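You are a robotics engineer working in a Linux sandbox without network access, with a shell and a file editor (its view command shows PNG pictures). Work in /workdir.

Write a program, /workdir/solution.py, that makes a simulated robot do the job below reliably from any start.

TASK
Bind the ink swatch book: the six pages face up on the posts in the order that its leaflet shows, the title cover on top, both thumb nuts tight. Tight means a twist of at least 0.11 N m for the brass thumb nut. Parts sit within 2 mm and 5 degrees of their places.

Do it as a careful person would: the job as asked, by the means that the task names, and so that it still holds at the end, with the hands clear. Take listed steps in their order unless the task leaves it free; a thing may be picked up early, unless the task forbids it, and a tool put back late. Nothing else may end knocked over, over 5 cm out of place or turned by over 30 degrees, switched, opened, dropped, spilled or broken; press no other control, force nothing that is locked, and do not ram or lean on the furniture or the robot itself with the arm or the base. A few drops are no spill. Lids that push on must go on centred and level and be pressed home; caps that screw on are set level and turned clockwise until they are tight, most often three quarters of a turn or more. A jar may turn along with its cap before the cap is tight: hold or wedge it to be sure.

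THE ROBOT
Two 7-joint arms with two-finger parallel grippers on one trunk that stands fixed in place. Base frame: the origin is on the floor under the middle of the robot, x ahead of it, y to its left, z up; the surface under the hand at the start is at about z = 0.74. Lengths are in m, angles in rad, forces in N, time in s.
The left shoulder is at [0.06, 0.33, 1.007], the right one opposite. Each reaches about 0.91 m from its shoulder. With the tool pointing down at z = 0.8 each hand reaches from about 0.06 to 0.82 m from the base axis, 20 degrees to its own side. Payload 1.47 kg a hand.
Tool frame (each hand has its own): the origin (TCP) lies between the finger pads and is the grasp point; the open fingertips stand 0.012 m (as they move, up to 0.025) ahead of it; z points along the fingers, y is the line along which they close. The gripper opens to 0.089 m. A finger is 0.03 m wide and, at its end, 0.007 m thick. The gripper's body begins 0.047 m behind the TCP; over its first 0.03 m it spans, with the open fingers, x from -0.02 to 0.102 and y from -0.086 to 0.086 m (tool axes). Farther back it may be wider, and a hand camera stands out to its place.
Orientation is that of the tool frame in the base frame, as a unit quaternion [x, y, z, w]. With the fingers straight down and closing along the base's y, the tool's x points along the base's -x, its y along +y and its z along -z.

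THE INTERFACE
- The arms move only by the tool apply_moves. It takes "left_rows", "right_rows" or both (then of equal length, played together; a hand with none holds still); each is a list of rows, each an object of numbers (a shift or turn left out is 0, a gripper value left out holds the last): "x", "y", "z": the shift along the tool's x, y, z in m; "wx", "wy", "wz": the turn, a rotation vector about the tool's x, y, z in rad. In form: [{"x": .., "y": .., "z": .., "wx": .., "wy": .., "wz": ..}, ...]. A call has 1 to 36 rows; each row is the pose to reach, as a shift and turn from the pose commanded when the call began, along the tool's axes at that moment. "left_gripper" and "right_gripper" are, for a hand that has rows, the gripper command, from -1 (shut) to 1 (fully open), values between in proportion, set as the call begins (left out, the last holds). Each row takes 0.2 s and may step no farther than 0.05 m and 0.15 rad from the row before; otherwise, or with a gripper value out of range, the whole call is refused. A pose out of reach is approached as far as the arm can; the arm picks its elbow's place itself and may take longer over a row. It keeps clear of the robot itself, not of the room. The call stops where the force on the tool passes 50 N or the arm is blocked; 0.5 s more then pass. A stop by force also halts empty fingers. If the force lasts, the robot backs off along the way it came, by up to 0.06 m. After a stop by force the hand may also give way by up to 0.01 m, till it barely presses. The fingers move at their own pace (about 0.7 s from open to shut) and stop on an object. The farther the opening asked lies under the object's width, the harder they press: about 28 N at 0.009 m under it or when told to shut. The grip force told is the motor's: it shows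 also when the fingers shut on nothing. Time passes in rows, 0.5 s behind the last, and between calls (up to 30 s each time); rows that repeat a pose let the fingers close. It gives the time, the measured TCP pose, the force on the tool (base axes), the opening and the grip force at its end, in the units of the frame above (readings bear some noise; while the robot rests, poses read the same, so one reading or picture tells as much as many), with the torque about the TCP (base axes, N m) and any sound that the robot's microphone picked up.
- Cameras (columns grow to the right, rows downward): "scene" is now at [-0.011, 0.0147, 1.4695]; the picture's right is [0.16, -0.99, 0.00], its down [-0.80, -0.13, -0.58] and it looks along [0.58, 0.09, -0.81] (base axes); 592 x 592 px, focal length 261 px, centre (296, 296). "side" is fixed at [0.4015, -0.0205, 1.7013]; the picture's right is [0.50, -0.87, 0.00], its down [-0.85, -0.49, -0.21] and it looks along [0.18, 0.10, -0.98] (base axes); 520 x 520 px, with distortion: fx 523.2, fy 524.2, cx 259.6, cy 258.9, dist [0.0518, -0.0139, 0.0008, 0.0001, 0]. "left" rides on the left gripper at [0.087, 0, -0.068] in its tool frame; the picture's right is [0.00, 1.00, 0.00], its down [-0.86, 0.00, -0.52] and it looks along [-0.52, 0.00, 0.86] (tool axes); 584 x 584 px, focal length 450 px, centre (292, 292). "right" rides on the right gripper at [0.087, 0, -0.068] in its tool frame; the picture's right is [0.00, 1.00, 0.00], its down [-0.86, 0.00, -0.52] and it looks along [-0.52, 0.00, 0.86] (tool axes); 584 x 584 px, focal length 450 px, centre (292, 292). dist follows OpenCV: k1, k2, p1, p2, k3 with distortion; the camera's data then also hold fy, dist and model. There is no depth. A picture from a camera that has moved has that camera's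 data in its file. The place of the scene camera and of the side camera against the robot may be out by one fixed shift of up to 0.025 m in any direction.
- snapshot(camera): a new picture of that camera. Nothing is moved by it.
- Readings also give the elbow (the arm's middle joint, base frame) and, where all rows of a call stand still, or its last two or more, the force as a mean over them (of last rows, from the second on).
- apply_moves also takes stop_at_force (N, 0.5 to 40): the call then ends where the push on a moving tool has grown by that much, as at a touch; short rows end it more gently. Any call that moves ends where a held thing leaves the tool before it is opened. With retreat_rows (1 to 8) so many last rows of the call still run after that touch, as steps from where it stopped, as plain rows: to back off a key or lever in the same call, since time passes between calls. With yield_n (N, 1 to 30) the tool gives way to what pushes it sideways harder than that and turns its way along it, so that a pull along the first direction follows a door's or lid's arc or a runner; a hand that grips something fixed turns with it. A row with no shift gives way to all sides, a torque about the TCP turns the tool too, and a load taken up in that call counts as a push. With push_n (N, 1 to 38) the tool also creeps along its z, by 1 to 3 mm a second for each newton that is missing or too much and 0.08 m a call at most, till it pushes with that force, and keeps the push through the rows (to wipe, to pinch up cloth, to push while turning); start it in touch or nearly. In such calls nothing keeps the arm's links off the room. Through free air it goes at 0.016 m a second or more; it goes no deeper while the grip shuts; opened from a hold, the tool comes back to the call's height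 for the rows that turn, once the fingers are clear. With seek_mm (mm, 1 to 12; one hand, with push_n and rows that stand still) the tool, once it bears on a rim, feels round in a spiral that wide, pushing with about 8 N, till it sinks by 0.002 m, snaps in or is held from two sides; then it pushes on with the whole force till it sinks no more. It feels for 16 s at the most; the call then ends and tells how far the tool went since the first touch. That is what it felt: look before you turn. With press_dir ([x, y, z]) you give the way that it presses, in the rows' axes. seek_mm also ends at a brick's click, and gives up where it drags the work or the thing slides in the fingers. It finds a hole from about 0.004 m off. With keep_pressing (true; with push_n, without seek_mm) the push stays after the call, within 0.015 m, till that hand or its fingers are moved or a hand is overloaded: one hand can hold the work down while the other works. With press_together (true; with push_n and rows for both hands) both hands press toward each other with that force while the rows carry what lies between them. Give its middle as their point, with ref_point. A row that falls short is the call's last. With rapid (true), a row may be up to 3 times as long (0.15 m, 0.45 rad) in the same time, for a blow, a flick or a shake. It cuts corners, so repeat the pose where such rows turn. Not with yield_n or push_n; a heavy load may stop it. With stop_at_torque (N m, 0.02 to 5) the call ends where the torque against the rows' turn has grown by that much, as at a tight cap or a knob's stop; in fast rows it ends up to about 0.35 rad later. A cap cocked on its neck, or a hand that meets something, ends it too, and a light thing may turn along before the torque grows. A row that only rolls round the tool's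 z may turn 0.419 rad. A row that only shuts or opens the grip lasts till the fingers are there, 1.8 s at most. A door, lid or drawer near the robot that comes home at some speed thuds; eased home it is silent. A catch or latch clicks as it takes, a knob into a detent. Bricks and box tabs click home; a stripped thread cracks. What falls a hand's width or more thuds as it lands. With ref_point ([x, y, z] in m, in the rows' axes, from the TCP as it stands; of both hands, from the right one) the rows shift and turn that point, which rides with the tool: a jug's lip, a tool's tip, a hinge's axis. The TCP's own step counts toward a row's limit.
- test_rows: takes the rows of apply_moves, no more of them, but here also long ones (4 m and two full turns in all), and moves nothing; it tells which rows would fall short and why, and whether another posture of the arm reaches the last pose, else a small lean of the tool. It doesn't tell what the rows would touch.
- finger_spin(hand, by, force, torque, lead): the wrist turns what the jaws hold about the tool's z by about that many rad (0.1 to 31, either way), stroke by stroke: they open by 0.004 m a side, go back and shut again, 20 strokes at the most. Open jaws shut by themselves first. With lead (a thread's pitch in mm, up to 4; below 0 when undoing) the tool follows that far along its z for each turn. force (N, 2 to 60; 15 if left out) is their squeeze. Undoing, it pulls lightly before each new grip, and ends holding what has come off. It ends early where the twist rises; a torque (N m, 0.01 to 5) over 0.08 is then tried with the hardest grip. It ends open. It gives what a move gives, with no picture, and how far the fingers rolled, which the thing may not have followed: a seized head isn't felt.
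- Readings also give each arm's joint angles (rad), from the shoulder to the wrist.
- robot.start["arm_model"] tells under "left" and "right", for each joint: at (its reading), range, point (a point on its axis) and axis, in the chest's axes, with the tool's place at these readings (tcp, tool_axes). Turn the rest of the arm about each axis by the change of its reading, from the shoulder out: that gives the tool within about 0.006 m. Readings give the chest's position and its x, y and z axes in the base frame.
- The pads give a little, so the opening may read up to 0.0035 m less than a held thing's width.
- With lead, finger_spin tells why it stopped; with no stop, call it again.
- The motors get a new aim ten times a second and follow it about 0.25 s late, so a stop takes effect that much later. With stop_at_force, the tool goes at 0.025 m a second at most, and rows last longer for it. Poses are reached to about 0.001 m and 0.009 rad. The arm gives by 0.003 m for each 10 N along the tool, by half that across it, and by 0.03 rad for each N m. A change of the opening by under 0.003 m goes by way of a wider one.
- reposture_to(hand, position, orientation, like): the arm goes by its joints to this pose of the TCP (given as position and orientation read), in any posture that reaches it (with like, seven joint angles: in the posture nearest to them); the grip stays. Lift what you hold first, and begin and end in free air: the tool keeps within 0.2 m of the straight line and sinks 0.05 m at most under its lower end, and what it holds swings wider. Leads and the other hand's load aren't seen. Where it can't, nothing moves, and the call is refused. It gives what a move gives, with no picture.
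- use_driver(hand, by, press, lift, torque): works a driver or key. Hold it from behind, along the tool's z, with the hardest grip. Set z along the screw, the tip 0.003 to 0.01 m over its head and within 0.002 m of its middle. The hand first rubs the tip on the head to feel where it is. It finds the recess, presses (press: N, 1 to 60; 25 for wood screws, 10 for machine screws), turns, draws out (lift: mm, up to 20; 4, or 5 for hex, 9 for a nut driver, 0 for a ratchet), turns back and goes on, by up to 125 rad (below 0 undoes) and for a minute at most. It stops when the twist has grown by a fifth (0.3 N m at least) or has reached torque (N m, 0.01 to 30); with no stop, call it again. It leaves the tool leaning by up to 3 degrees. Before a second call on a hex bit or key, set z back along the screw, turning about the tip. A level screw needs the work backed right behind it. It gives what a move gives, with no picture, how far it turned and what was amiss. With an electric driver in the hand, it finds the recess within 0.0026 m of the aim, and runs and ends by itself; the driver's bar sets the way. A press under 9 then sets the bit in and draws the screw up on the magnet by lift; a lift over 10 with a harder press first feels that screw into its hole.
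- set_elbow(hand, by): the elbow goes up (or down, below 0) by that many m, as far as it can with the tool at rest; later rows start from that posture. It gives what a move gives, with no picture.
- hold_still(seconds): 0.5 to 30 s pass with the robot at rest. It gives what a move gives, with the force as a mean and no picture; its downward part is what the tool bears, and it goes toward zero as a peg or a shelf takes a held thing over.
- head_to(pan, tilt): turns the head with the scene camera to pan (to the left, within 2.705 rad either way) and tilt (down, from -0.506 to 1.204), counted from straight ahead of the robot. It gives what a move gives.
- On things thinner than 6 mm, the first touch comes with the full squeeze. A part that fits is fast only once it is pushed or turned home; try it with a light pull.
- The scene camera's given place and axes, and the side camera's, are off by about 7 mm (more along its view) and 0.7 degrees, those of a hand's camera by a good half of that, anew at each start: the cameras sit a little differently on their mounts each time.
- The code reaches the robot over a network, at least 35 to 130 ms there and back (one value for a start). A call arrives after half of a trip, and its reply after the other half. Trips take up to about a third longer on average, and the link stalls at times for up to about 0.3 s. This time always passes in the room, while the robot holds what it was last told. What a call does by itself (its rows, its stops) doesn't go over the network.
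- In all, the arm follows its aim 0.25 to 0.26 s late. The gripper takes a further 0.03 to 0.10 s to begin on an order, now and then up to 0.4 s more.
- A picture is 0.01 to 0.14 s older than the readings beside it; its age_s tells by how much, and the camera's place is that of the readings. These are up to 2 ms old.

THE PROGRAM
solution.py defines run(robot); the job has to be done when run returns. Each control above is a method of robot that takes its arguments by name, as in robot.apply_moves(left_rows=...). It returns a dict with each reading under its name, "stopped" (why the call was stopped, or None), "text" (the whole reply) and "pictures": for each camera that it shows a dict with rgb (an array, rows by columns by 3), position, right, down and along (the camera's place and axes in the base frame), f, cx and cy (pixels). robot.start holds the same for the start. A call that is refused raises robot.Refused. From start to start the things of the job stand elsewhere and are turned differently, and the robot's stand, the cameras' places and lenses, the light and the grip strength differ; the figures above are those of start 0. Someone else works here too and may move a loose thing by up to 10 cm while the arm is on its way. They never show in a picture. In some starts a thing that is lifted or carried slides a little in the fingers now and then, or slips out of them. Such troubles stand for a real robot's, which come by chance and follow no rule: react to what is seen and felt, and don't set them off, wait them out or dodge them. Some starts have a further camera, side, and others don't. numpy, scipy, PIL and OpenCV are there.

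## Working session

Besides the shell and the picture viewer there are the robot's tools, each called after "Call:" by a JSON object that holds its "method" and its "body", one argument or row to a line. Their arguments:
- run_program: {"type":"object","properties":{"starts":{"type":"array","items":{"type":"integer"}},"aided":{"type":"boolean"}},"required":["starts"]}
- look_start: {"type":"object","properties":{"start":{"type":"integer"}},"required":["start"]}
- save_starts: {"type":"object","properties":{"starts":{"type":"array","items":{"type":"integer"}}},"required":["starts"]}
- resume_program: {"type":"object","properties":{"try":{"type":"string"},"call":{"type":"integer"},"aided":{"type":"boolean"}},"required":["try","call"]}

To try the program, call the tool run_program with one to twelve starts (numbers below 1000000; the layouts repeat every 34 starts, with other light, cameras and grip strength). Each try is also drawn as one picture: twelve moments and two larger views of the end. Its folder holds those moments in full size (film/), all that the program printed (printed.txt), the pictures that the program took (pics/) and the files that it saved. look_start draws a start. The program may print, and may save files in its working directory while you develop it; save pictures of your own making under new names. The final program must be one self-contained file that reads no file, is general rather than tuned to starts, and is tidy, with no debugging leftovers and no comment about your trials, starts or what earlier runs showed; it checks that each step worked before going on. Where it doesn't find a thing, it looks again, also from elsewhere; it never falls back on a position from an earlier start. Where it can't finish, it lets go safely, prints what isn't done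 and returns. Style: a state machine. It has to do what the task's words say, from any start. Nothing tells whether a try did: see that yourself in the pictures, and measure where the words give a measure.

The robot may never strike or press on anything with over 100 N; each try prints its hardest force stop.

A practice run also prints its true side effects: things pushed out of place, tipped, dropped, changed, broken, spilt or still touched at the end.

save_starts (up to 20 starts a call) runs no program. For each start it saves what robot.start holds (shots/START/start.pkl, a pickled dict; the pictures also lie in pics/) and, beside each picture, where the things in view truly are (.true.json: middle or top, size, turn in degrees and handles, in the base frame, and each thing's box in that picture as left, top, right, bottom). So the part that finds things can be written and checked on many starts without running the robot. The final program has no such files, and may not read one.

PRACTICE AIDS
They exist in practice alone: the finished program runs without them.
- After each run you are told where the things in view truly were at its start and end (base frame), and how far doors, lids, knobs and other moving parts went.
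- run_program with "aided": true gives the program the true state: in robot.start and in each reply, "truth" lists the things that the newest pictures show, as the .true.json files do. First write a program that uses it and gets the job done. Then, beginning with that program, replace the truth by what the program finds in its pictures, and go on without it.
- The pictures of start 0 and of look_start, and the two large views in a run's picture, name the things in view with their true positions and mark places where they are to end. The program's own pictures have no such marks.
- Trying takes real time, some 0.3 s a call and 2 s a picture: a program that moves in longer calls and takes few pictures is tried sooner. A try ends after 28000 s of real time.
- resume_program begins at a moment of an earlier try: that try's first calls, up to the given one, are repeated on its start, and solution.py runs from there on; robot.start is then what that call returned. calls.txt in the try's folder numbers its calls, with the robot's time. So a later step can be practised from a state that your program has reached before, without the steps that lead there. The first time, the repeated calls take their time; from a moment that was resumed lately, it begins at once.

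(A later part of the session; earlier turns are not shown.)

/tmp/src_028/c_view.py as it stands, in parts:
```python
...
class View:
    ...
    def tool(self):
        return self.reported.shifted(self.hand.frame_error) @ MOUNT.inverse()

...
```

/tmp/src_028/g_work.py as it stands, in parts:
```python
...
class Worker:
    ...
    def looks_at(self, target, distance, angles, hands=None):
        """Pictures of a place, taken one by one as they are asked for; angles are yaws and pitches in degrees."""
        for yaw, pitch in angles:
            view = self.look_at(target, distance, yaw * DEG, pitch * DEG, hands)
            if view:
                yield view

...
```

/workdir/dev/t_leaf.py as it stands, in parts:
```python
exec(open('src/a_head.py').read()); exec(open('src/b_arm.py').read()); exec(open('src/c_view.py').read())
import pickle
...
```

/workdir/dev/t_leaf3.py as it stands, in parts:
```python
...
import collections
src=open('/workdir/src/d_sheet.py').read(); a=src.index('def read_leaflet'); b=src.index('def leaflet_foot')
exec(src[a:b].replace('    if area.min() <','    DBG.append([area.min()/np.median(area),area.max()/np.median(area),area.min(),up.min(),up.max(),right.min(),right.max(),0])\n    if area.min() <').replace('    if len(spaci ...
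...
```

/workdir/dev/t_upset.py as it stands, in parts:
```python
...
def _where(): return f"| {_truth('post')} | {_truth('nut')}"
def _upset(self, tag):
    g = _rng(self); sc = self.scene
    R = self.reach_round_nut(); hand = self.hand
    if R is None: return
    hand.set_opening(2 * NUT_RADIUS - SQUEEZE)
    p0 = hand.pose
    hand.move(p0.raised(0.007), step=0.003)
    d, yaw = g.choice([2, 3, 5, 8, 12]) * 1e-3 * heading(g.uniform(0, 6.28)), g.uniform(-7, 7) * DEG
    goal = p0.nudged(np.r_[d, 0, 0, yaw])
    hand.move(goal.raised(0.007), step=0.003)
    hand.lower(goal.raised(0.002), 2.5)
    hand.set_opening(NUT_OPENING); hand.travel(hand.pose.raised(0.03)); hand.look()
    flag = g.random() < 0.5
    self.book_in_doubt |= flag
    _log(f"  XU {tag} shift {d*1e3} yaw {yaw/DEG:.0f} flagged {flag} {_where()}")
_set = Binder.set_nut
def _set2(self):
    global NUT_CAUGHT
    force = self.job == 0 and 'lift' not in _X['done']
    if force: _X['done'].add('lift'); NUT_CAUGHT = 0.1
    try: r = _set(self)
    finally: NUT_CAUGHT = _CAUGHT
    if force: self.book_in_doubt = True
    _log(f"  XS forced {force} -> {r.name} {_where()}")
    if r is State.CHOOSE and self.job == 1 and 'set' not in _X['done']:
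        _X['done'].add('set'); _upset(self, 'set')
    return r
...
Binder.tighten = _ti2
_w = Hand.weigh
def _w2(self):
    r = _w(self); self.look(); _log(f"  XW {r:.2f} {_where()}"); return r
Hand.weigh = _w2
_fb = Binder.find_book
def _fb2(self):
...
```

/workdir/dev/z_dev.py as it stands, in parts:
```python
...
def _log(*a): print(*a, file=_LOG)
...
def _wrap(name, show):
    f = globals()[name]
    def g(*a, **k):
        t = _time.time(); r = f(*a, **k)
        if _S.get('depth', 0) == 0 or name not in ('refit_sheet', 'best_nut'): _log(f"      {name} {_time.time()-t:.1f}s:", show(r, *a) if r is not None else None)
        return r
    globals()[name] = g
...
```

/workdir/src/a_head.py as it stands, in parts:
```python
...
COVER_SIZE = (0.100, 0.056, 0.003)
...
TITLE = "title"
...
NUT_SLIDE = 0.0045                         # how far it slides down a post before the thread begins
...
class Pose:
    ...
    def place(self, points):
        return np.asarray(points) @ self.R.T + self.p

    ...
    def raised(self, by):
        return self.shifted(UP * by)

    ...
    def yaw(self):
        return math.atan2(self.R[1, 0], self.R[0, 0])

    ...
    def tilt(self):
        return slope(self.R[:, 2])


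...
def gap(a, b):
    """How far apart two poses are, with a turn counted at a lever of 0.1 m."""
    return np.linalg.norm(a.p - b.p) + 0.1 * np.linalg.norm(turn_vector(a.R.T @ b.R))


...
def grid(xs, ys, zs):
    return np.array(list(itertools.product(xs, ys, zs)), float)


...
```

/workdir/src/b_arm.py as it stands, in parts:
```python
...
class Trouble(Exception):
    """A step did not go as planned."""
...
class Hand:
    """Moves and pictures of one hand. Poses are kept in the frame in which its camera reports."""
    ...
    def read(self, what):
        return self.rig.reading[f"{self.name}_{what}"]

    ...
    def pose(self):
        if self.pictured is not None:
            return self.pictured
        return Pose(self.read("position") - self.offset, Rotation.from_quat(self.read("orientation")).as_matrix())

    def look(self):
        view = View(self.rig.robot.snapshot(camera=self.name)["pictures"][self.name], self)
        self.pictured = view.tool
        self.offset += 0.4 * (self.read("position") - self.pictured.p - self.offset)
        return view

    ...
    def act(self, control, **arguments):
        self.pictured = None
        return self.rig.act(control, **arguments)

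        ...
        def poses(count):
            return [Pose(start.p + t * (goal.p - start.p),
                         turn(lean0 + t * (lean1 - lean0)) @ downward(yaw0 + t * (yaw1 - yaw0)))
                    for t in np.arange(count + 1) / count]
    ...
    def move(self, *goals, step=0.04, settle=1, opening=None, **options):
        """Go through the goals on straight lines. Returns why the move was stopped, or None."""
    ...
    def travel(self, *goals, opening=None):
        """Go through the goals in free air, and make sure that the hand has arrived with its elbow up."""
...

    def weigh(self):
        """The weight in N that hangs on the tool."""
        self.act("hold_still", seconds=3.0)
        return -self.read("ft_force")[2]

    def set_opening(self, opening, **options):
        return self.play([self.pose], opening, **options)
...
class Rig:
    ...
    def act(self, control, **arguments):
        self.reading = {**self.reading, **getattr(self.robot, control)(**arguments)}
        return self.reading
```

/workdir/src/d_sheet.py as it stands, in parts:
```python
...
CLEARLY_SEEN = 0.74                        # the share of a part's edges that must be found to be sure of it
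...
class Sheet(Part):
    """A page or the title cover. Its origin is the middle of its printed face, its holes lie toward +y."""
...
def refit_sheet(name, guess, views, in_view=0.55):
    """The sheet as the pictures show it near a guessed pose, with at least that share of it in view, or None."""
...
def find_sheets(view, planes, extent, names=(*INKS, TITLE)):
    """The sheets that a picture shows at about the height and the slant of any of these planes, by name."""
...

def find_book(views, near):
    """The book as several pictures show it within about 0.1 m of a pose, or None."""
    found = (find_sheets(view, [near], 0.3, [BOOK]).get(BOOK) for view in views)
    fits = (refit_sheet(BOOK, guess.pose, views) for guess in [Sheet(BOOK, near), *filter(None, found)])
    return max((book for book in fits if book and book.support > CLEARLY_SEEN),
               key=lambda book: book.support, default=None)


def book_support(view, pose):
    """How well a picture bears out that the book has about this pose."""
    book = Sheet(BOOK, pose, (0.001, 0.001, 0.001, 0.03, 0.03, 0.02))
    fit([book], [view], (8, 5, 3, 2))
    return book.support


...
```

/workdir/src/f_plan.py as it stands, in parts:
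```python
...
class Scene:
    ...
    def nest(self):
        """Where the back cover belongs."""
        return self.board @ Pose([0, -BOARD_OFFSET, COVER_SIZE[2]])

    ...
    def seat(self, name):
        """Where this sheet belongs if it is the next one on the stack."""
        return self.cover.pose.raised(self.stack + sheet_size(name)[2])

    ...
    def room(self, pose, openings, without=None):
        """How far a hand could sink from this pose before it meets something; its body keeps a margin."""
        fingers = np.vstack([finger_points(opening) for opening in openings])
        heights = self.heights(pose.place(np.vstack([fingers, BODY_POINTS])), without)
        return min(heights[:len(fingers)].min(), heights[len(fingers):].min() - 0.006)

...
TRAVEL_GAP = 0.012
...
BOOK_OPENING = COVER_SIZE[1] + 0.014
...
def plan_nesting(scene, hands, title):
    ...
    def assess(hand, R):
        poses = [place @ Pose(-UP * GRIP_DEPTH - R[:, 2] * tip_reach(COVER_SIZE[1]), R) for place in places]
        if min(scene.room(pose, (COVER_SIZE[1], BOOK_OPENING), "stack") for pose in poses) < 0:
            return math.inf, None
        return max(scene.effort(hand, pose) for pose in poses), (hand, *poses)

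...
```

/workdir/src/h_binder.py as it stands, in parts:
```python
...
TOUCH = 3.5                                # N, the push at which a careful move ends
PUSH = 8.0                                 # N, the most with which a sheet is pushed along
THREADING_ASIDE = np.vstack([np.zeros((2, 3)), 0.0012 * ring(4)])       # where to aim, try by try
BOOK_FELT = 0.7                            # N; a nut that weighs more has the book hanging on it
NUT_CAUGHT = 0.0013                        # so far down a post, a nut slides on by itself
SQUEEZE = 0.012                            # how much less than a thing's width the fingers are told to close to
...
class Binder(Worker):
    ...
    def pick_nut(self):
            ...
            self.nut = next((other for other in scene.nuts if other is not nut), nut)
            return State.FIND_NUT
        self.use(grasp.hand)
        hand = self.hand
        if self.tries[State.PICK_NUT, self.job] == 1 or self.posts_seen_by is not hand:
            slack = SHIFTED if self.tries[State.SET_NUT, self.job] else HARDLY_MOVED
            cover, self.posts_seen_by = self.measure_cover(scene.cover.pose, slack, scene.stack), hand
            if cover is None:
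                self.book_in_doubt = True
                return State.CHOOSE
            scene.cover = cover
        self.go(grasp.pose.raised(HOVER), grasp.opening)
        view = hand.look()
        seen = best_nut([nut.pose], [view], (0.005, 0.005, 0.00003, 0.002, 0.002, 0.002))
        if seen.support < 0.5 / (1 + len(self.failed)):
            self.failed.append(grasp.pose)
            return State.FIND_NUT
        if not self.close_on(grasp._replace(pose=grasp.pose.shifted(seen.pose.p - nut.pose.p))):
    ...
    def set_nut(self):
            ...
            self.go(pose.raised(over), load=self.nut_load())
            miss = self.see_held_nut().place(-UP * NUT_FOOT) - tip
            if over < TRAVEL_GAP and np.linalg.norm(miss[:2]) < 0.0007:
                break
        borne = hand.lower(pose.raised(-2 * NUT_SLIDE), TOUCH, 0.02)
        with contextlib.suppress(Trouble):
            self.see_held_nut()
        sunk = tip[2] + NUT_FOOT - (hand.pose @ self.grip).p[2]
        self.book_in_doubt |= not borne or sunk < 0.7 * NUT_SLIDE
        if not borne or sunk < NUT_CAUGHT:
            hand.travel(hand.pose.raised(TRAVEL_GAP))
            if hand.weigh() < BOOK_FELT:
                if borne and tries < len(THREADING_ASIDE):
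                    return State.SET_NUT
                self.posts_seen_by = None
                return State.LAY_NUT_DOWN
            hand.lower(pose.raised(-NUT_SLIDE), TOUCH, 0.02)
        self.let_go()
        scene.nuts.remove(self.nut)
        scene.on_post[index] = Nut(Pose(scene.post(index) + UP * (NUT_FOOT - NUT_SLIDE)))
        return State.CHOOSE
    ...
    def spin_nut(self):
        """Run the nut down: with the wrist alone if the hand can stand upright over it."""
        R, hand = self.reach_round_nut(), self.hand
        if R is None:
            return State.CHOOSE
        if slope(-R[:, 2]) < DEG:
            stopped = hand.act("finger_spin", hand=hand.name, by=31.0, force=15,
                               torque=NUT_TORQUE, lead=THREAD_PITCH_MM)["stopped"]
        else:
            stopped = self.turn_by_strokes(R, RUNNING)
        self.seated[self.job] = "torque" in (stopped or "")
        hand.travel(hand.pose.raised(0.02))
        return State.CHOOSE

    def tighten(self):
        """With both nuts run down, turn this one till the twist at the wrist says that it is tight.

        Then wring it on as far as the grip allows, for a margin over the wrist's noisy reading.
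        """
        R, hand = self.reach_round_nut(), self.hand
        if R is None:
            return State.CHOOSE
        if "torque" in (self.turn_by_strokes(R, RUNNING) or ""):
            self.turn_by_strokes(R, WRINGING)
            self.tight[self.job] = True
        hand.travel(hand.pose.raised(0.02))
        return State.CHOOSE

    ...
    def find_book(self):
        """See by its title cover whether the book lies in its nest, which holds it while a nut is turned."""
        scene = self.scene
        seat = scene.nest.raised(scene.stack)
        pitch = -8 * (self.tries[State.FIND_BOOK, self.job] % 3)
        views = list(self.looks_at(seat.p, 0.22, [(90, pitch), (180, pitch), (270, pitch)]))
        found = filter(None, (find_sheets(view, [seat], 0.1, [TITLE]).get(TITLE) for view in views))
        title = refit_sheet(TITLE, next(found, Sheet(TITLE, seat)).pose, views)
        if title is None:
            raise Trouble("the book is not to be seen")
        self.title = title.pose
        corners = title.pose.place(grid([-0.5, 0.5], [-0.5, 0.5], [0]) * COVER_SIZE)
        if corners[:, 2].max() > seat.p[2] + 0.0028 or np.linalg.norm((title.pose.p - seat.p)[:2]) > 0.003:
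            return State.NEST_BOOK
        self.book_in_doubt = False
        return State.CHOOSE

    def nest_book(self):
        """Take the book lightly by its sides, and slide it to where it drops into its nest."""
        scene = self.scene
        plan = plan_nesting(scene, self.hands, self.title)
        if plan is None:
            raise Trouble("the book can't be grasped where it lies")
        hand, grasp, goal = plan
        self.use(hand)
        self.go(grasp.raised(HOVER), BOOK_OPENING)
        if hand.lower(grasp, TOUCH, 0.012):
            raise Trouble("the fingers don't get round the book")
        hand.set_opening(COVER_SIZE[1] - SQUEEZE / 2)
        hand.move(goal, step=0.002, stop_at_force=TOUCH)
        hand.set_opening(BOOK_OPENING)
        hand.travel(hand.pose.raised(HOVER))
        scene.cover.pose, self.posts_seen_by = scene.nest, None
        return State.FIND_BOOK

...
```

```bash
cd /workdir; python3 - <<'EOF'
def sub(p,*pairs):
    s=open(p).read()
    for a,b in pairs:
        assert s.count(a)==1,(p,a); s=s.replace(a,b)
    open(p,'w').write(s)
sub('src/b_arm.py',('''    def weigh(self):
        """The weight in N that hangs on the tool."""
        self.act("hold_still", seconds=3.0)
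        return -self.read("ft_force")[2]

''',''))
sub('src/d_sheet.py',("""    return max((book for book in fits if book and book.support > CLEARLY_SEEN),
               key=lambda book: book.support, default=None)
""","""    return max(filter(None, fits), key=lambda book: book.support, default=None)
"""),('def find_book(views, near):','def measure_book(views, near):'))
sub('src/f_plan.py',("""        if min(scene.room(pose, (COVER_SIZE[1], BOOK_OPENING), "stack") for pose in poses) < 0:
""","""        if scene.room(poses[1], (COVER_SIZE[1], BOOK_OPENING), "stack") < 0:
"""))
sub('src/h_binder.py',
("BOOK_FELT = 0.7                            # N; a nut that weighs more has the book hanging on it\n",""),
("""        self.book_in_doubt |= not borne or sunk < 0.7 * NUT_SLIDE
""","""        self.book_in_doubt = True
"""),
("            if hand.weigh() < BOOK_FELT:\n","""            view, seat = hand.look(), scene.cover.pose.raised(scene.stack)
            if book_support(view, seat) > book_support(view, seat.raised(TRAVEL_GAP)):
"""),
("""        self.seated[self.job] = "torque" in (stopped or "")
""","""        self.seated[self.job] = self.book_in_doubt = "torque" in (stopped or "")
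"""),
("""            self.tight[self.job] = True
""","""            self.tight[self.job] = True
        self.book_in_doubt = True
"""),
("""        views = list(self.looks_at(seat.p, 0.22, [(90, pitch), (180, pitch), (270, pitch)]))
        found = filter(None, (find_sheets(view, [seat], 0.1, [TITLE]).get(TITLE) for view in views))
        title = refit_sheet(TITLE, next(found, Sheet(TITLE, seat)).pose, views)
        if title is None:
            raise Trouble("the book is not to be seen")
        self.title = title.pose
        corners = title.pose.place(grid([-0.5, 0.5], [-0.5, 0.5], [0]) * COVER_SIZE)
        if corners[:, 2].max() > seat.p[2] + 0.0028 or np.linalg.norm((title.pose.p - seat.p)[:2]) > 0.003:
""","""        book = measure_book(list(self.looks_at(seat.p, 0.22, [(90, pitch), (180, pitch), (270, pitch)])), seat)
        if book is None:
            raise Trouble("the book is not to be seen")
        self.title = book.pose
        corners = book.pose.place(grid([-0.5, 0.5], [-0.5, 0.5], [0]) * COVER_SIZE)
        if corners[:, 2].max() > seat.p[2] + 0.003 or np.linalg.norm((book.pose.p - seat.p)[:2]) > 0.003:
"""),
('''"""Take the book lightly by its sides, and slide it to where it drops into its nest."""''',
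 '''"""Take the book by its sides, and slide it to where it drops into its nest; from afar it is carried."""'''),
("""        hand.move(goal, step=0.002, stop_at_force=TOUCH)
""","""        if gap(grasp, goal) > 0.03:
            hand.travel(grasp.raised(TRAVEL_GAP), goal.raised(TRAVEL_GAP))
        hand.move(goal, step=0.002, stop_at_force=TOUCH)
"""))
EOF
sed -n '/def set_nut/,/def reach_round_nut/p;/def find_book/,/def inspect/p' src/h_binder.py; grep -n "NEST_BOOK" -A16 runs/033_start449/log.txt | grep -v "LOOK\|refit\|find_sh" | cut -c1-200 | head -40
```

```text
    def set_nut(self):
        """Lower the nut on to its post. Once it has caught it is not moved again: the loose book would come along."""
        scene, hand, index = self.scene, self.hand, self.job
        tries = self.lately[State.SET_NUT]
        tip = scene.post(index) + THREADING_ASIDE[(tries - 1) % len(THREADING_ASIDE)]
        pose = nut_on_post_pose(scene, hand, index, self.grip, -0.2 * NUT_SLIDE)[1]
        if pose is None:
            return State.LAY_NUT_DOWN
        for over in (TRAVEL_GAP, 0.003, 0.003, 0.003, 0.003):
            R = swing(pose.R @ self.grip.R[:, 2], UP) @ pose.R
            pose = Pose(tip + UP * NUT_FOOT - R @ self.grip.p, R)
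            self.go(pose.raised(over), load=self.nut_load())
            miss = self.see_held_nut().place(-UP * NUT_FOOT) - tip
            if over < TRAVEL_GAP and np.linalg.norm(miss[:2]) < 0.0007:
                break
        borne = hand.lower(pose.raised(-2 * NUT_SLIDE), TOUCH, 0.02)
        with contextlib.suppress(Trouble):
            self.see_held_nut()
        sunk = tip[2] + NUT_FOOT - (hand.pose @ self.grip).p[2]
        self.book_in_doubt = True
        if not borne or sunk < NUT_CAUGHT:
            hand.travel(hand.pose.raised(TRAVEL_GAP))
            view, seat = hand.look(), scene.cover.pose.raised(scene.stack)
            if book_support(view, seat) > book_support(view, seat.raised(TRAVEL_GAP)):
                if borne and tries < len(THREADING_ASIDE):
                    return State.SET_NUT
                self.posts_seen_by = None
                return State.LAY_NUT_DOWN
            hand.lower(pose.raised(-NUT_SLIDE), TOUCH, 0.02)
        self.let_go()
        scene.nuts.remove(self.nut)
        scene.on_post[index] = Nut(Pose(scene.post(index) + UP * (NUT_FOOT - NUT_SLIDE)))
        return State.CHOOSE

    def reach_round_nut(self):
    def find_book(self):
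        """See by its title cover whether the book lies in its nest, which holds it while a nut is turned."""
        scene = self.scene
        seat = scene.nest.raised(scene.stack)
        pitch = -8 * (self.tries[State.FIND_BOOK, self.job] % 3)
        book = measure_book(list(self.looks_at(seat.p, 0.22, [(90, pitch), (180, pitch), (270, pitch)])), seat)
        if book is None:
            raise Trouble("the book is not to be seen")
        self.title = book.pose
        corners = book.pose.place(grid([-0.5, 0.5], [-0.5, 0.5], [0]) * COVER_SIZE)
        if corners[:, 2].max() > seat.p[2] + 0.003 or np.linalg.norm((book.pose.p - seat.p)[:2]) > 0.003:
            return State.NEST_BOOK
        self.book_in_doubt = False
        return State.CHOOSE

    def nest_book(self):
        """Take the book by its sides, and slide it to where it drops into its nest; from afar it is carried."""
        scene = self.scene
        plan = plan_nesting(scene, self.hands, self.title)
        if plan is None:
            raise Trouble("the book can't be grasped where it lies")
        hand, grasp, goal = plan
        self.use(hand)
        self.go(grasp.raised(HOVER), BOOK_OPENING)
        if hand.lower(grasp, TOUCH, 0.012):
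            raise Trouble("the fingers don't get round the book")
        hand.set_opening(COVER_SIZE[1] - SQUEEZE / 2)
        if gap(grasp, goal) > 0.03:
            hand.travel(grasp.raised(TRAVEL_GAP), goal.raised(TRAVEL_GAP))
        hand.move(goal, step=0.002, stop_at_force=TOUCH)
        hand.set_opening(BOOK_OPENING)
        hand.travel(hand.pose.raised(HOVER))
        scene.cover.pose, self.posts_seen_by = scene.nest, None
        return State.FIND_BOOK

    # ------------------------------------------------------------ the end
    def inspect(self):
614:  XF NEST_BOOK off [ 2.2 -4.4  5. ] tilt 6.5 yaw 0.4 | T[702.  16. 771.] yaw-90.0 tilt6
615:NEST_BOOK 1 t746 c357 real713
616-    c358 t752 apply_ r n21 [697.6  13.7 839.9] y112 p8 r-5 o69.9 g0 F[ 0.9 -0.1  0. ] el[ 30.3 -20.  112.1] q[ 0.5  1.  -0.1  1.5] gripper=0.57 
617-    c359 t753 apply_ r n5 [701.9  12.1 828.9] y91 p10 r0 o69.9 g0 F[-0.4  0.1  0.7] el[ 31.5 -19.5 109.5] q[ 0.5  1.1 -0.2  1.9]  
618-    c360 t757 apply_ r n17 [701.6  11.2 793. ] y90 p10 r0 o69.9 g0 F[-0.3  0.2  0.4] el[ 31.2 -19.5 108.7] q[ 0.5  1.1 -0.2  1.9] t_force=3.5 
619-    c361 t758 apply_ r n1 [702.   10.9 793.5] y90 p10 r0 o56.0 g22 F[-1.  -0.7  0.7] el[ 31.4 -19.2 108.6] q[ 0.5  1.1 -0.2  1.9] gripper=0.12 
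620-    c362 t759 apply_ r n4 [702.   11.  793.5] y90 p10 r0 o56.0 g21 F[ 0.1 -1.  -0.6] el[ 31.1 -19.8 108.5] q[ 0.5  1.1 -0.2  1.9] t_force=3.5 STOP stopped in row 3 (right hand): the force on the t
621-    c363 t760 apply_ r n1 [701.9  11.  792.8] y90 p10 r-0 o69.3 g0 F[ 0.1 -1.1 -0.8] el[ 31.2 -19.5 108.9] q[ 0.5  1.1 -0.2  1.9] gripper=0.57 
622-    c364 t761 apply_ r n2 [702.9  11.  828.2] y90 p10 r-0 o70.2 g0 F[-1.   0.3 -0.2] el[ 31.  -19.7 109.4] q[ 0.5  1.1 -0.2  1.9]  
623-FIND_BOOK 1 t761 c364 real725
624-    c365 t763 apply_ r n6 [667.6  27.  893.5] y94 p-16 r-14 o88.6 g0 F[-1.2  0.2 -0.4] el[ 25.  -14.3 113.9] q[ 0.9  0.9 -0.4  2.1] gripper=1.0 
626-    c367 t766 apply_ r n13 [692.3  19.1 895.3] y-180 p-16 r0 o88.6 g0 F[ 0.3 -0.2 -0.6] el[ 26.4 -19.6 117.6] q[ 0.6  0.8 -0.1  0.6] gripper=1.0 
628-    c369 t770 apply_ r n13 [700.3  12.8 896.6] y-90 p-16 r0 o88.6 g0 F[ 0.   0.1 -0.3] el[ 31.7 -24.8 113.1] q[ 0.2  1.   0.4 -1.1] gripper=1.0 
632:  XF NEST_BOOK off [ 2.4 -4.4  4.9] tilt 6.7 yaw 0.5 | T[702.  15. 771.] yaw-90.0 tilt6
633:NEST_BOOK 1 t770 c370 real732
634-    c371 t776 apply_ r n21 [701.4  11.8 839.6] y112 p10 r-4 o70.0 g0 F[-0.5 -0.5 -0.6] el[ 31.2 -20.4 110.7] q[ 0.5  1.1 -0.1  1.5] gripper=0.57 
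635-    c372 t777 apply_ r n5 [701.6  12.6 828.8] y91 p10 r0 o70.0 g0 F[0.  0.9 0.1] el[ 31.4 -19.9 109.2] q[ 0.5  1.1 -0.1  1.9]  
636-    c373 t781 apply_ r n17 [702.5  11.6 793.3] y90 p10 r0 o69.7 g0 F[0.3 0.4 0.6] el[ 31.6 -19.8 108.7] q[ 0.5  1.1 -0.1  1.9] t_force=3.5 
637-    c374 t783 apply_ r n1 [702.1  11.6 793.6] y90 p10 r0 o56.1 g22 F[-3.3 -0.8  1.2] el[ 31.6 -20.  108.5] q[ 0.5  1.1 -0.1  1.9] gripper=0.12 
638-    c375 t784 apply_ r n4 [701.8  11.6 793.7] y90 p10 r-0 o56.1 g22 F[-0.5 -0.8  1.6] el[ 31.3 -20.  108.7] q[ 0.5  1.1 -0.1  1.9] t_force=3.5 STOP stopped in row 3 (right hand): the force on the 
639-    c376 t785 apply_ r n1 [702.8  11.7 793.4] y90 p10 r-0 o70.1 g0 F[0.4 0.8 1.1] el[ 31.6 -19.6 108.5] q[ 0.5  1.1 -0.1  1.9] gripper=0.57 
640-    c377 t786 apply_ r n2 [703.5  12.7 827.6] y90 p10 r-0 o70.1 g0 F[0.4 0.6 0.3] el[ 31.5 -20.1 109.6] q[ 0.5  1.1 -0.1  1.9]  
641-FIND_BOOK 1 t786 c377 real747
642-    c378 t788 apply_ r n5 [667.5  -8.1 891. ] y90 p-0 r-15 o88.8 g0 F[-0.2  0.8  0.4] el[ 23.2 -18.7 120.3] q[ 0.8  0.7 -0.3  2. ] gripper=1.0 
644-    c380 t791 apply_ r n13 [694.5  20.2 896.3] y-180 p-15 r0 o88.8 g0 F[ 0.7 -0.3 -1. ] el[ 27.3 -19.9 116.9] q[ 0.6  0.8 -0.   0.6] gripper=1.0 
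646-    c382 t795 apply_ r n13 [668.2  47.4 889. ] y-90 p0 r15 o88.8 g0 F[-1.2  0.1 -0.4] el[ 27.5 -21.4 117.5] q[ 0.4  0.8  0.2 -0.8] gripper=1.0 
650:  XF NEST_BOOK off [ 2.3 -4.6  4.8] tilt 6.3 yaw 0.5 | T[702.  16. 771.] yaw-90.0 tilt6
651:NEST_BOOK 1 t795 c383 real754
652-    c384 t801 apply_ r n21 [697.5  15.9 838.3] y112 p7 r-5 o69.9 g0 F[-0.3  0.9  0.1] el[ 30.6 -20.  111. ] q[ 0.5  1.  -0.1  1.6] gripper=0.57 
653-    c385 t802 apply_ r n5 [702.6  11.7 828.7] y91 p10 r-0 o69.9 g0 F[ 0.9  0.5 -1. ] el[ 31.3 -20.1 109.5] q[ 0.5  1.1 -0.1  1.9]  
654-    c386 t806 apply_ r n16 [701.8  11.6 793.3] y90 p10 r-0 o69.9 g0 F[-0.2  0.7  0.5] el[ 31.5 -19.7 108.9] q[ 0.5  1.1 -0.1  1.9] t_force=3.5 
655-    c387 t807 apply_ r n1 [701.9  11.6 793.7] y90 p10 r-0 o56.2 g22 F[-0.5  0.3  0.4] el[ 31.3 -19.9 108.9] q[ 0.5  1.1 -0.1  1.9] gripper=0.12 
656-    c388 t808 apply_ r n4 [701.6  11.1 793.8] y90 p10 r-0 o56.2 g21 F[0.6 0.8 0. ] el[ 31.6 -19.7 108.9] q[ 0.5  1.1 -0.1  1.9] t_force=3.5 STOP stopped in row 3 (right hand): the force on the too
657-    c389 t809 apply_ r n1 [701.6  11.2 793.8] y90 p10 r-0 o70.1 g0 F[-0.2  0.3 -0.4] el[ 31.6 -19.7 108.9] q[ 0.5  1.1 -0.1  1.9] gripper=0.57 
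658-    c390 t810 apply_ r n2 [701.8  11.3 829.4] y90 p10 r-0 o70.1 g0 F[-0.1 -0.1  0.1] el[ 31.1 -19.9 109.9] q[ 0.5  1.1 -0.1  1.9]  
659-FIND_BOOK 1 t810 c390 real765
660-    c391 t812 apply_ r n6 [669.1  10.5 891.3] y92 p-8 r-14 o88.8 g0 F[-0.2 -0.3 -0.1] el[ 24.3 -16.8 117.6] q[ 0.8  0.8 -0.4  2.1] gripper=1.0 
662-    c393 t816 apply_ r n13 [710.3 -11.4 892.5] y-178 p-8 r-15 o88.8 g0 F[0.4 0.1 0. ] el[ 29.4 -24.6 117.2] q[0.3 0.8 0.1 0.3] gripper=1.0 
664-    c395 t819 apply_ r n13 [668.   30.  891.9] y-92 p-8 r15 o88.8 g0 F[0.2 0.1 0.5] el[ 27.2 -24.6 120.1] q[ 0.3  0.7  0.3 -0.8] gripper=1.0 
668:  XF NEST_BOOK off [-0.2 -4.9  2.4] tilt 1.4 yaw 0.2 | T[700.  15. 768.] yaw-90.0 tilt2
```

```bash
cd /workdir; python3 - <<'EOF'
def sub(p,*pairs):
    s=open(p).read()
    for a,b in pairs:
        assert s.count(a)==1,(p,a); s=s.replace(a,b)
    open(p,'w').write(s)
sub('src/h_binder.py',
("        hand.move(goal, step=0.002, stop_at_force=TOUCH)\n","        hand.move(goal.raised(0.001), step=0.002, stop_at_force=PUSH)\n"),
("# N, the most with which a sheet is pushed along","# N, the most with which a thing is pushed along"))
sub('dev/t_upset.py',("""_w = Hand.weigh
def _w2(self):
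    r = _w(self); self.look(); _log(f"  XW {r:.2f} {_where()}"); return r
Hand.weigh = _w2
""","""_wrap('book_support', lambda r, *a: f"XW {r:.2f}")
"""),
("    if force: self.book_in_doubt = True\n",""),
("""    self.book_in_doubt |= flag
""","""    flag = self.book_in_doubt = flag or tag == 'set'
"""))
EOF
cat > dev/xu.sh <<'EOF'
for d in runs/$1_start*; do echo "== ${d##*_}"; grep -E "^  X[UFS]|XW|^(SPIN|TIGHTEN|RECOVER|FIND_NUT|GIVE|INSPECT)" $d/log.txt | sed -n '/XS\|XW/,$p' | sed -E 's/ (t[0-9]+ c[0-9]+ )?real[0-9]+//; s/\| T\[([^|]*)\| .*/| T[\1/; s/^  XF (....)[^|]*\| T\[([^]]*)\] yaw(\S+) tilt(\S+).*/\1[\2 \3 t\4]/; s/.*XW/w/; s/ +/ /g' | cut -c1-110 | awk '/RECOVER/{n++; if(n>3) next} {print}' | tr '\n' ';' ; echo; done
EOF
dev/build.sh dev/t_upset.py
```

```text
  2499  14826 126330 solution.py
```

Call:
{"method": "run_program", "body": {
  "starts": [449,450,457,465,471,474,479,488],
  "aided": true
}}

```text
start 449: the program ran to its end; ended at 925 s after 436 calls; force stops 0; side effects: none; picture: runs/034_start449/film.png
truly, at the start (base frame, m): black swatch page middle [0.69, -0.18, 0.761], turned 3.0 degrees; purple swatch page middle [0.69, 0.135, 0.761], turned -2.0 degrees; blue swatch page middle [0.69, -0.265, 0.761], turned 178.0 degrees; teal swatch page middle [0.69, 0.305, 0.761], turned 1.0 degrees; green swatch page middle [0.69, 0.22, 0.761], turned -178.0 degrees; red swatch page middle [0.69, -0.095, 0.761], turned -3.0 degrees; title cover middle [0.81, 0.1, 0.761], turned -93.0 degrees; brass thumb nut middle [0.555, 0.084, 0.745], turned 69.0 degrees; brass thumb nut middle [0.602, -0.287, 0.748], turned -101.0 degrees; post cover middle [0.7, 0.02, 0.767], turned -90.0 degrees; grey project board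 middle [0.735, 0.02, 0.75], turned -90.0 degrees
truly, at the end (base frame, m): black swatch page middle [0.7, 0.021, 0.756], turned -91.0 degrees; purple swatch page middle [0.7, 0.021, 0.759], turned -91.0 degrees; blue swatch page middle [0.7, 0.021, 0.761], turned -91.0 degrees; teal swatch page middle [0.7, 0.021, 0.764], turned -90.0 degrees; green swatch page middle [0.7, 0.021, 0.766], turned -90.0 degrees; red swatch page middle [0.7, 0.021, 0.768], turned -91.0 degrees; title cover middle [0.7, 0.021, 0.771], turned -91.0 degrees; brass thumb nut middle [0.717, 0.052, 0.778], turned 38.0 degrees; brass thumb nut middle [0.717, -0.012, 0.778], turned -134.0 degrees; address label middle [0.675, 0.71, 0.815], turned -90.0 degrees; label feeder middle [0.716, 0.71, 0.777], turned -90.0 degrees

start 450: the program ran to its end; ended at 1030 s after 468 calls; force stops 0; side effects: none; picture: runs/034_start450/film.png
truly, at the start (base frame, m): black swatch page middle [0.59, -0.28, 0.761], turned 3.0 degrees; purple swatch page middle [0.59, 0.035, 0.761], turned -2.0 degrees; blue swatch page middle [0.59, -0.365, 0.761], turned 178.0 degrees; teal swatch page middle [0.59, 0.205, 0.761], turned 1.0 degrees; green swatch page middle [0.59, 0.12, 0.761], turned -178.0 degrees; red swatch page middle [0.59, -0.195, 0.761], turned -3.0 degrees; title cover middle [0.71, 0.0, 0.761], turned -93.0 degrees; brass thumb nut middle [0.667, -0.153, 0.757], turned 91.0 degrees; brass thumb nut middle [0.513, -0.141, 0.757], turned 62.0 degrees; post cover middle [0.6, -0.08, 0.767], turned -90.0 degrees; grey project board middle [0.635, -0.08, 0.75], turned -90.0 degrees
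truly, at the end (base frame, m): black swatch page middle [0.599, -0.079, 0.756], turned -91.0 degrees; purple swatch page middle [0.6, -0.079, 0.759], turned -91.0 degrees; blue swatch page middle [0.6, -0.079, 0.761], turned -91.0 degrees; teal swatch page middle [0.599, -0.08, 0.764], turned -91.0 degrees; green swatch page middle [0.599, -0.079, 0.766], turned -91.0 degrees; red swatch page middle [0.599, -0.079, 0.768], turned -91.0 degrees; title cover middle [0.6, -0.079, 0.771], turned -90.0 degrees; brass thumb nut middle [0.617, -0.112, 0.778], turned 50.0 degrees; brass thumb nut middle [0.617, -0.048, 0.778], turned 23.0 degrees; address label middle [0.575, 0.61, 0.815], turned -90.0 degrees; label feeder middle [0.616, 0.61, 0.777], turned -90.0 degrees; post cover middle [0.6, -0.079, 0.767], turned -91.0 degrees; grey project board middle [0.635, -0.08, 0.75], turned -90.0 degrees

start 457: the program ran to its end; ended at 1080 s after 467 calls; force stops 0; side effects: none; picture: runs/034_start457/film.png
truly, at the start (base frame, m): black swatch page middle [0.54, -0.23, 0.761], turned 3.0 degrees; purple swatch page middle [0.54, 0.085, 0.761], turned -2.0 degrees; blue swatch page middle [0.54, -0.315, 0.761], turned 178.0 degrees; teal swatch page middle [0.54, 0.255, 0.761], turned 1.0 degrees; green swatch page middle [0.54, 0.17, 0.761], turned -178.0 degrees; red swatch page middle [0.54, -0.145, 0.761], turned -3.0 degrees; title cover middle [0.66, 0.05, 0.761], turned -93.0 degrees; brass thumb nut middle [0.72, -0.082, 0.747], turned 38.0 degrees; brass thumb nut middle [0.625, -0.347, 0.757], turned 103.0 degrees; post cover middle [0.55, -0.03, 0.767], turned -90.0 degrees; grey project board middle [0.585, -0.03,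 0.75], turned -90.0 degrees
truly, at the end (base frame, m): black swatch page middle [0.55, -0.031, 0.756], turned -91.0 degrees; purple swatch page middle [0.551, -0.031, 0.759], turned -91.0 degrees; blue swatch page middle [0.55, -0.031, 0.761], turned -91.0 degrees; teal swatch page middle [0.55, -0.031, 0.764], turned -90.0 degrees; green swatch page middle [0.55, -0.031, 0.766], turned -90.0 degrees; red swatch page middle [0.551, -0.031, 0.768], turned -91.0 degrees; title cover middle [0.55, -0.03, 0.771], turned -91.0 degrees; brass thumb nut middle [0.568, 0.002, 0.778], turned -12.0 degrees; brass thumb nut middle [0.567, -0.062, 0.778], turned 72.0 degrees; address label middle [0.525, 0.66, 0.815], turned -90.0 degrees; label feeder middle [0.566, 0.66, 0.777], turned -90.0 degrees; post cover middle [0.55, -0.03, 0.767], turned -91.0 degrees; grey project board middle [0.585, -0.03, 0.75], turned -90.0 degrees

start 465: the program ran to its end; ended at 1163 s after 568 calls; force stops 0; side effects: none; picture: runs/034_start465/film.png
truly, at the start (base frame, m): black swatch page middle [0.64, -0.13, 0.761], turned 3.0 degrees; purple swatch page middle [0.64, 0.185, 0.761], turned -2.0 degrees; blue swatch page middle [0.64, -0.215, 0.761], turned 178.0 degrees; teal swatch page middle [0.64, 0.355, 0.761], turned 1.0 degrees; green swatch page middle [0.64, 0.27, 0.761], turned -178.0 degrees; red swatch page middle [0.64, -0.045, 0.761], turned -3.0 degrees; title cover middle [0.76, 0.15, 0.761], turned -93.0 degrees; brass thumb nut middle [0.537, -0.196, 0.745], turned 147.0 degrees; brass thumb nut middle [0.515, -0.073, 0.745], turned -74.0 degrees; post cover middle [0.65, 0.07, 0.767], turned -90.0 degrees; grey project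 board middle [0.685, 0.07, 0.75], turned -90.0 degrees
truly, at the end (base frame, m): black swatch page middle [0.65, 0.071, 0.756], turned -90.0 degrees; purple swatch page middle [0.65, 0.07, 0.759], turned -90.0 degrees; blue swatch page middle [0.651, 0.07, 0.761], turned -90.0 degrees; teal swatch page middle [0.651, 0.071, 0.764], turned -89.0 degrees; green swatch page middle [0.651, 0.07, 0.766], turned -89.0 degrees; red swatch page middle [0.651, 0.071, 0.768], turned -90.0 degrees; title cover middle [0.651, 0.071, 0.771], turned -90.0 degrees; brass thumb nut middle [0.667, 0.039, 0.778], turned -22.0 degrees; brass thumb nut middle [0.668, 0.103, 0.778], turned -113.0 degrees; address label middle [0.625, 0.76, 0.815], turned -90.0 degrees; label feeder middle [0.666, 0.76, 0.777], turned -90.0 degrees; post cover middle [0.651, 0.071, 0.767], turned -90.0 degrees

start 471: the program ran to its end; ended at 1135 s after 504 calls; force stops 0; side effects: none; picture: runs/034_start471/film.png
truly, at the start (base frame, m): black swatch page middle [0.69, -0.13, 0.761], turned 3.0 degrees; purple swatch page middle [0.69, 0.185, 0.761], turned -2.0 degrees; blue swatch page middle [0.69, -0.215, 0.761], turned 178.0 degrees; teal swatch page middle [0.69, 0.355, 0.761], turned 1.0 degrees; green swatch page middle [0.69, 0.27, 0.761], turned -178.0 degrees; red swatch page middle [0.69, -0.045, 0.761], turned -3.0 degrees; title cover middle [0.81, 0.15, 0.761], turned -93.0 degrees; brass thumb nut middle [0.78, -0.165, 0.757], turned -40.0 degrees; brass thumb nut middle [0.618, -0.227, 0.757], turned -90.0 degrees; post cover middle [0.7, 0.07, 0.767], turned -90.0 degrees
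truly, at the end (base frame, m): black swatch page middle [0.7, 0.071, 0.756], turned -90.0 degrees; purple swatch page middle [0.699, 0.071, 0.759], turned -91.0 degrees; blue swatch page middle [0.7, 0.071, 0.761], turned -90.0 degrees; teal swatch page middle [0.7, 0.071, 0.764], turned -90.0 degrees; green swatch page middle [0.699, 0.071, 0.766], turned -91.0 degrees; red swatch page middle [0.7, 0.071, 0.768], turned -91.0 degrees; title cover middle [0.7, 0.071, 0.771], turned -90.0 degrees; brass thumb nut middle [0.717, 0.102, 0.778], turned -99.0 degrees; brass thumb nut middle [0.717, 0.038, 0.778], turned 169.0 degrees; address label middle [0.675, 0.76, 0.815], turned -90.0 degrees; label feeder middle [0.716, 0.76, 0.777], turned -90.0 degrees

start 474: the program ran to its end; ended at 925 s after 413 calls; force stops 0; side effects: none; picture: runs/034_start474/film.png
truly, at the start (base frame, m): black swatch page middle [0.54, -0.18, 0.761], turned 3.0 degrees; purple swatch page middle [0.54, 0.135, 0.761], turned -2.0 degrees; blue swatch page middle [0.54, -0.265, 0.761], turned 178.0 degrees; teal swatch page middle [0.54, 0.305, 0.761], turned 1.0 degrees; green swatch page middle [0.54, 0.22, 0.761], turned -178.0 degrees; red swatch page middle [0.54, -0.095, 0.761], turned -3.0 degrees; title cover middle [0.66, 0.1, 0.761], turned -93.0 degrees; brass thumb nut middle [0.642, -0.254, 0.757], turned 59.0 degrees; brass thumb nut middle [0.696, -0.086, 0.757], turned 28.0 degrees; post cover middle [0.55, 0.02, 0.767], turned -90.0 degrees; grey project board middle [0.585, 0.02, 0.75], turned -90.0 degrees
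truly, at the end (base frame, m): black swatch page middle [0.55, 0.021, 0.756], turned -91.0 degrees; purple swatch page middle [0.549, 0.021, 0.759], turned -91.0 degrees; blue swatch page middle [0.55, 0.021, 0.761], turned -90.0 degrees; teal swatch page middle [0.55, 0.021, 0.764], turned -91.0 degrees; green swatch page middle [0.549, 0.02, 0.766], turned -91.0 degrees; red swatch page middle [0.55, 0.021, 0.768], turned -91.0 degrees; title cover middle [0.55, 0.021, 0.771], turned -91.0 degrees; brass thumb nut middle [0.567, 0.052, 0.778], turned 29.0 degrees; brass thumb nut middle [0.567, -0.012, 0.778], turned -9.0 degrees; address label middle [0.525, 0.71, 0.815], turned -90.0 degrees; label feeder middle [0.566, 0.71, 0.777], turned -90.0 degrees; post cover middle [0.55, 0.02, 0.767], turned -91.0 degrees; grey project board middle [0.585, 0.02, 0.75], turned -90.0 degrees

start 479: the program ran to its end; ended at 1031 s after 483 calls; force stops 0; side effects: none; picture: runs/034_start479/film.png
truly, at the start (base frame, m): black swatch page middle [0.59, -0.23, 0.761], turned 3.0 degrees; purple swatch page middle [0.59, 0.085, 0.761], turned -2.0 degrees; blue swatch page middle [0.59, -0.315, 0.761], turned 178.0 degrees; teal swatch page middle [0.59, 0.255, 0.761], turned 1.0 degrees; green swatch page middle [0.59, 0.17, 0.761], turned -178.0 degrees; red swatch page middle [0.59, -0.145, 0.761], turned -3.0 degrees; title cover middle [0.71, 0.05, 0.761], turned -93.0 degrees; brass thumb nut middle [0.501, 0.009, 0.748], turned -67.0 degrees; brass thumb nut middle [0.692, -0.265, 0.757], turned 79.0 degrees; post cover middle [0.6, -0.03, 0.767], turned -90.0 degrees; grey project board middle [0.635, -0.03, 0.75], turned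 -90.0 degrees
truly, at the end (base frame, m): black swatch page middle [0.6, -0.03, 0.756], turned -92.0 degrees; purple swatch page middle [0.6, -0.03, 0.759], turned -91.0 degrees; blue swatch page middle [0.599, -0.031, 0.761], turned -91.0 degrees; teal swatch page middle [0.6, -0.03, 0.764], turned -91.0 degrees; green swatch page middle [0.599, -0.03, 0.766], turned -91.0 degrees; red swatch page middle [0.599, -0.03, 0.768], turned -91.0 degrees; title cover middle [0.6, -0.03, 0.771], turned -90.0 degrees; brass thumb nut middle [0.617, 0.002, 0.778], turned -28.0 degrees; brass thumb nut middle [0.617, -0.062, 0.778], turned 51.0 degrees; address label middle [0.575, 0.66, 0.815], turned -90.0 degrees; label feeder middle [0.616, 0.66, 0.777], turned -90.0 degrees; post cover middle [0.6, -0.03, 0.767], turned -91.0 degrees; grey project board middle [0.635, -0.03, 0.75], turned -90.0 degrees

start 488: the program ran to its end; ended at 1136 s after 513 calls; force stops 0; side effects: none; picture: runs/034_start488/film.png
truly, at the start (base frame, m): black swatch page middle [0.54, -0.23, 0.761], turned 3.0 degrees; purple swatch page middle [0.54, 0.085, 0.761], turned -2.0 degrees; blue swatch page middle [0.54, -0.315, 0.761], turned 178.0 degrees; teal swatch page middle [0.54, 0.255, 0.761], turned 1.0 degrees; green swatch page middle [0.54, 0.17, 0.761], turned -178.0 degrees; red swatch page middle [0.54, -0.145, 0.761], turned -3.0 degrees; title cover middle [0.66, 0.05, 0.761], turned -93.0 degrees; brass thumb nut middle [0.625, -0.134, 0.757], turned 86.0 degrees; brass thumb nut middle [0.453, -0.273, 0.75], turned -90.0 degrees; post cover middle [0.55, -0.03, 0.767], turned -90.0 degrees; grey project board middle [0.585,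 -0.03, 0.75], turned -90.0 degrees
truly, at the end (base frame, m): black swatch page middle [0.549, -0.029, 0.756], turned -90.0 degrees; purple swatch page middle [0.549, -0.03, 0.759], turned -90.0 degrees; blue swatch page middle [0.549, -0.03, 0.761], turned -91.0 degrees; teal swatch page middle [0.549, -0.03, 0.764], turned -90.0 degrees; green swatch page middle [0.549, -0.03, 0.766], turned -90.0 degrees; red swatch page middle [0.549, -0.029, 0.768], turned -90.0 degrees; title cover middle [0.55, -0.03, 0.771], turned -90.0 degrees; brass thumb nut middle [0.566, -0.062, 0.778], turned 46.0 degrees; brass thumb nut middle [0.567, 0.002, 0.778], turned 82.0 degrees; address label middle [0.525, 0.66, 0.815], turned -90.0 degrees; label feeder middle [0.566, 0.66, 0.777], turned -90.0 degrees; post cover middle [0.55, -0.03, 0.767], turned -90.0 degrees; grey project board middle [0.585, -0.03, 0.75], turned -90.0 degrees; swatch book leaflet middle [0.868, 0.068, 0.873], turned -87.0 degrees
```

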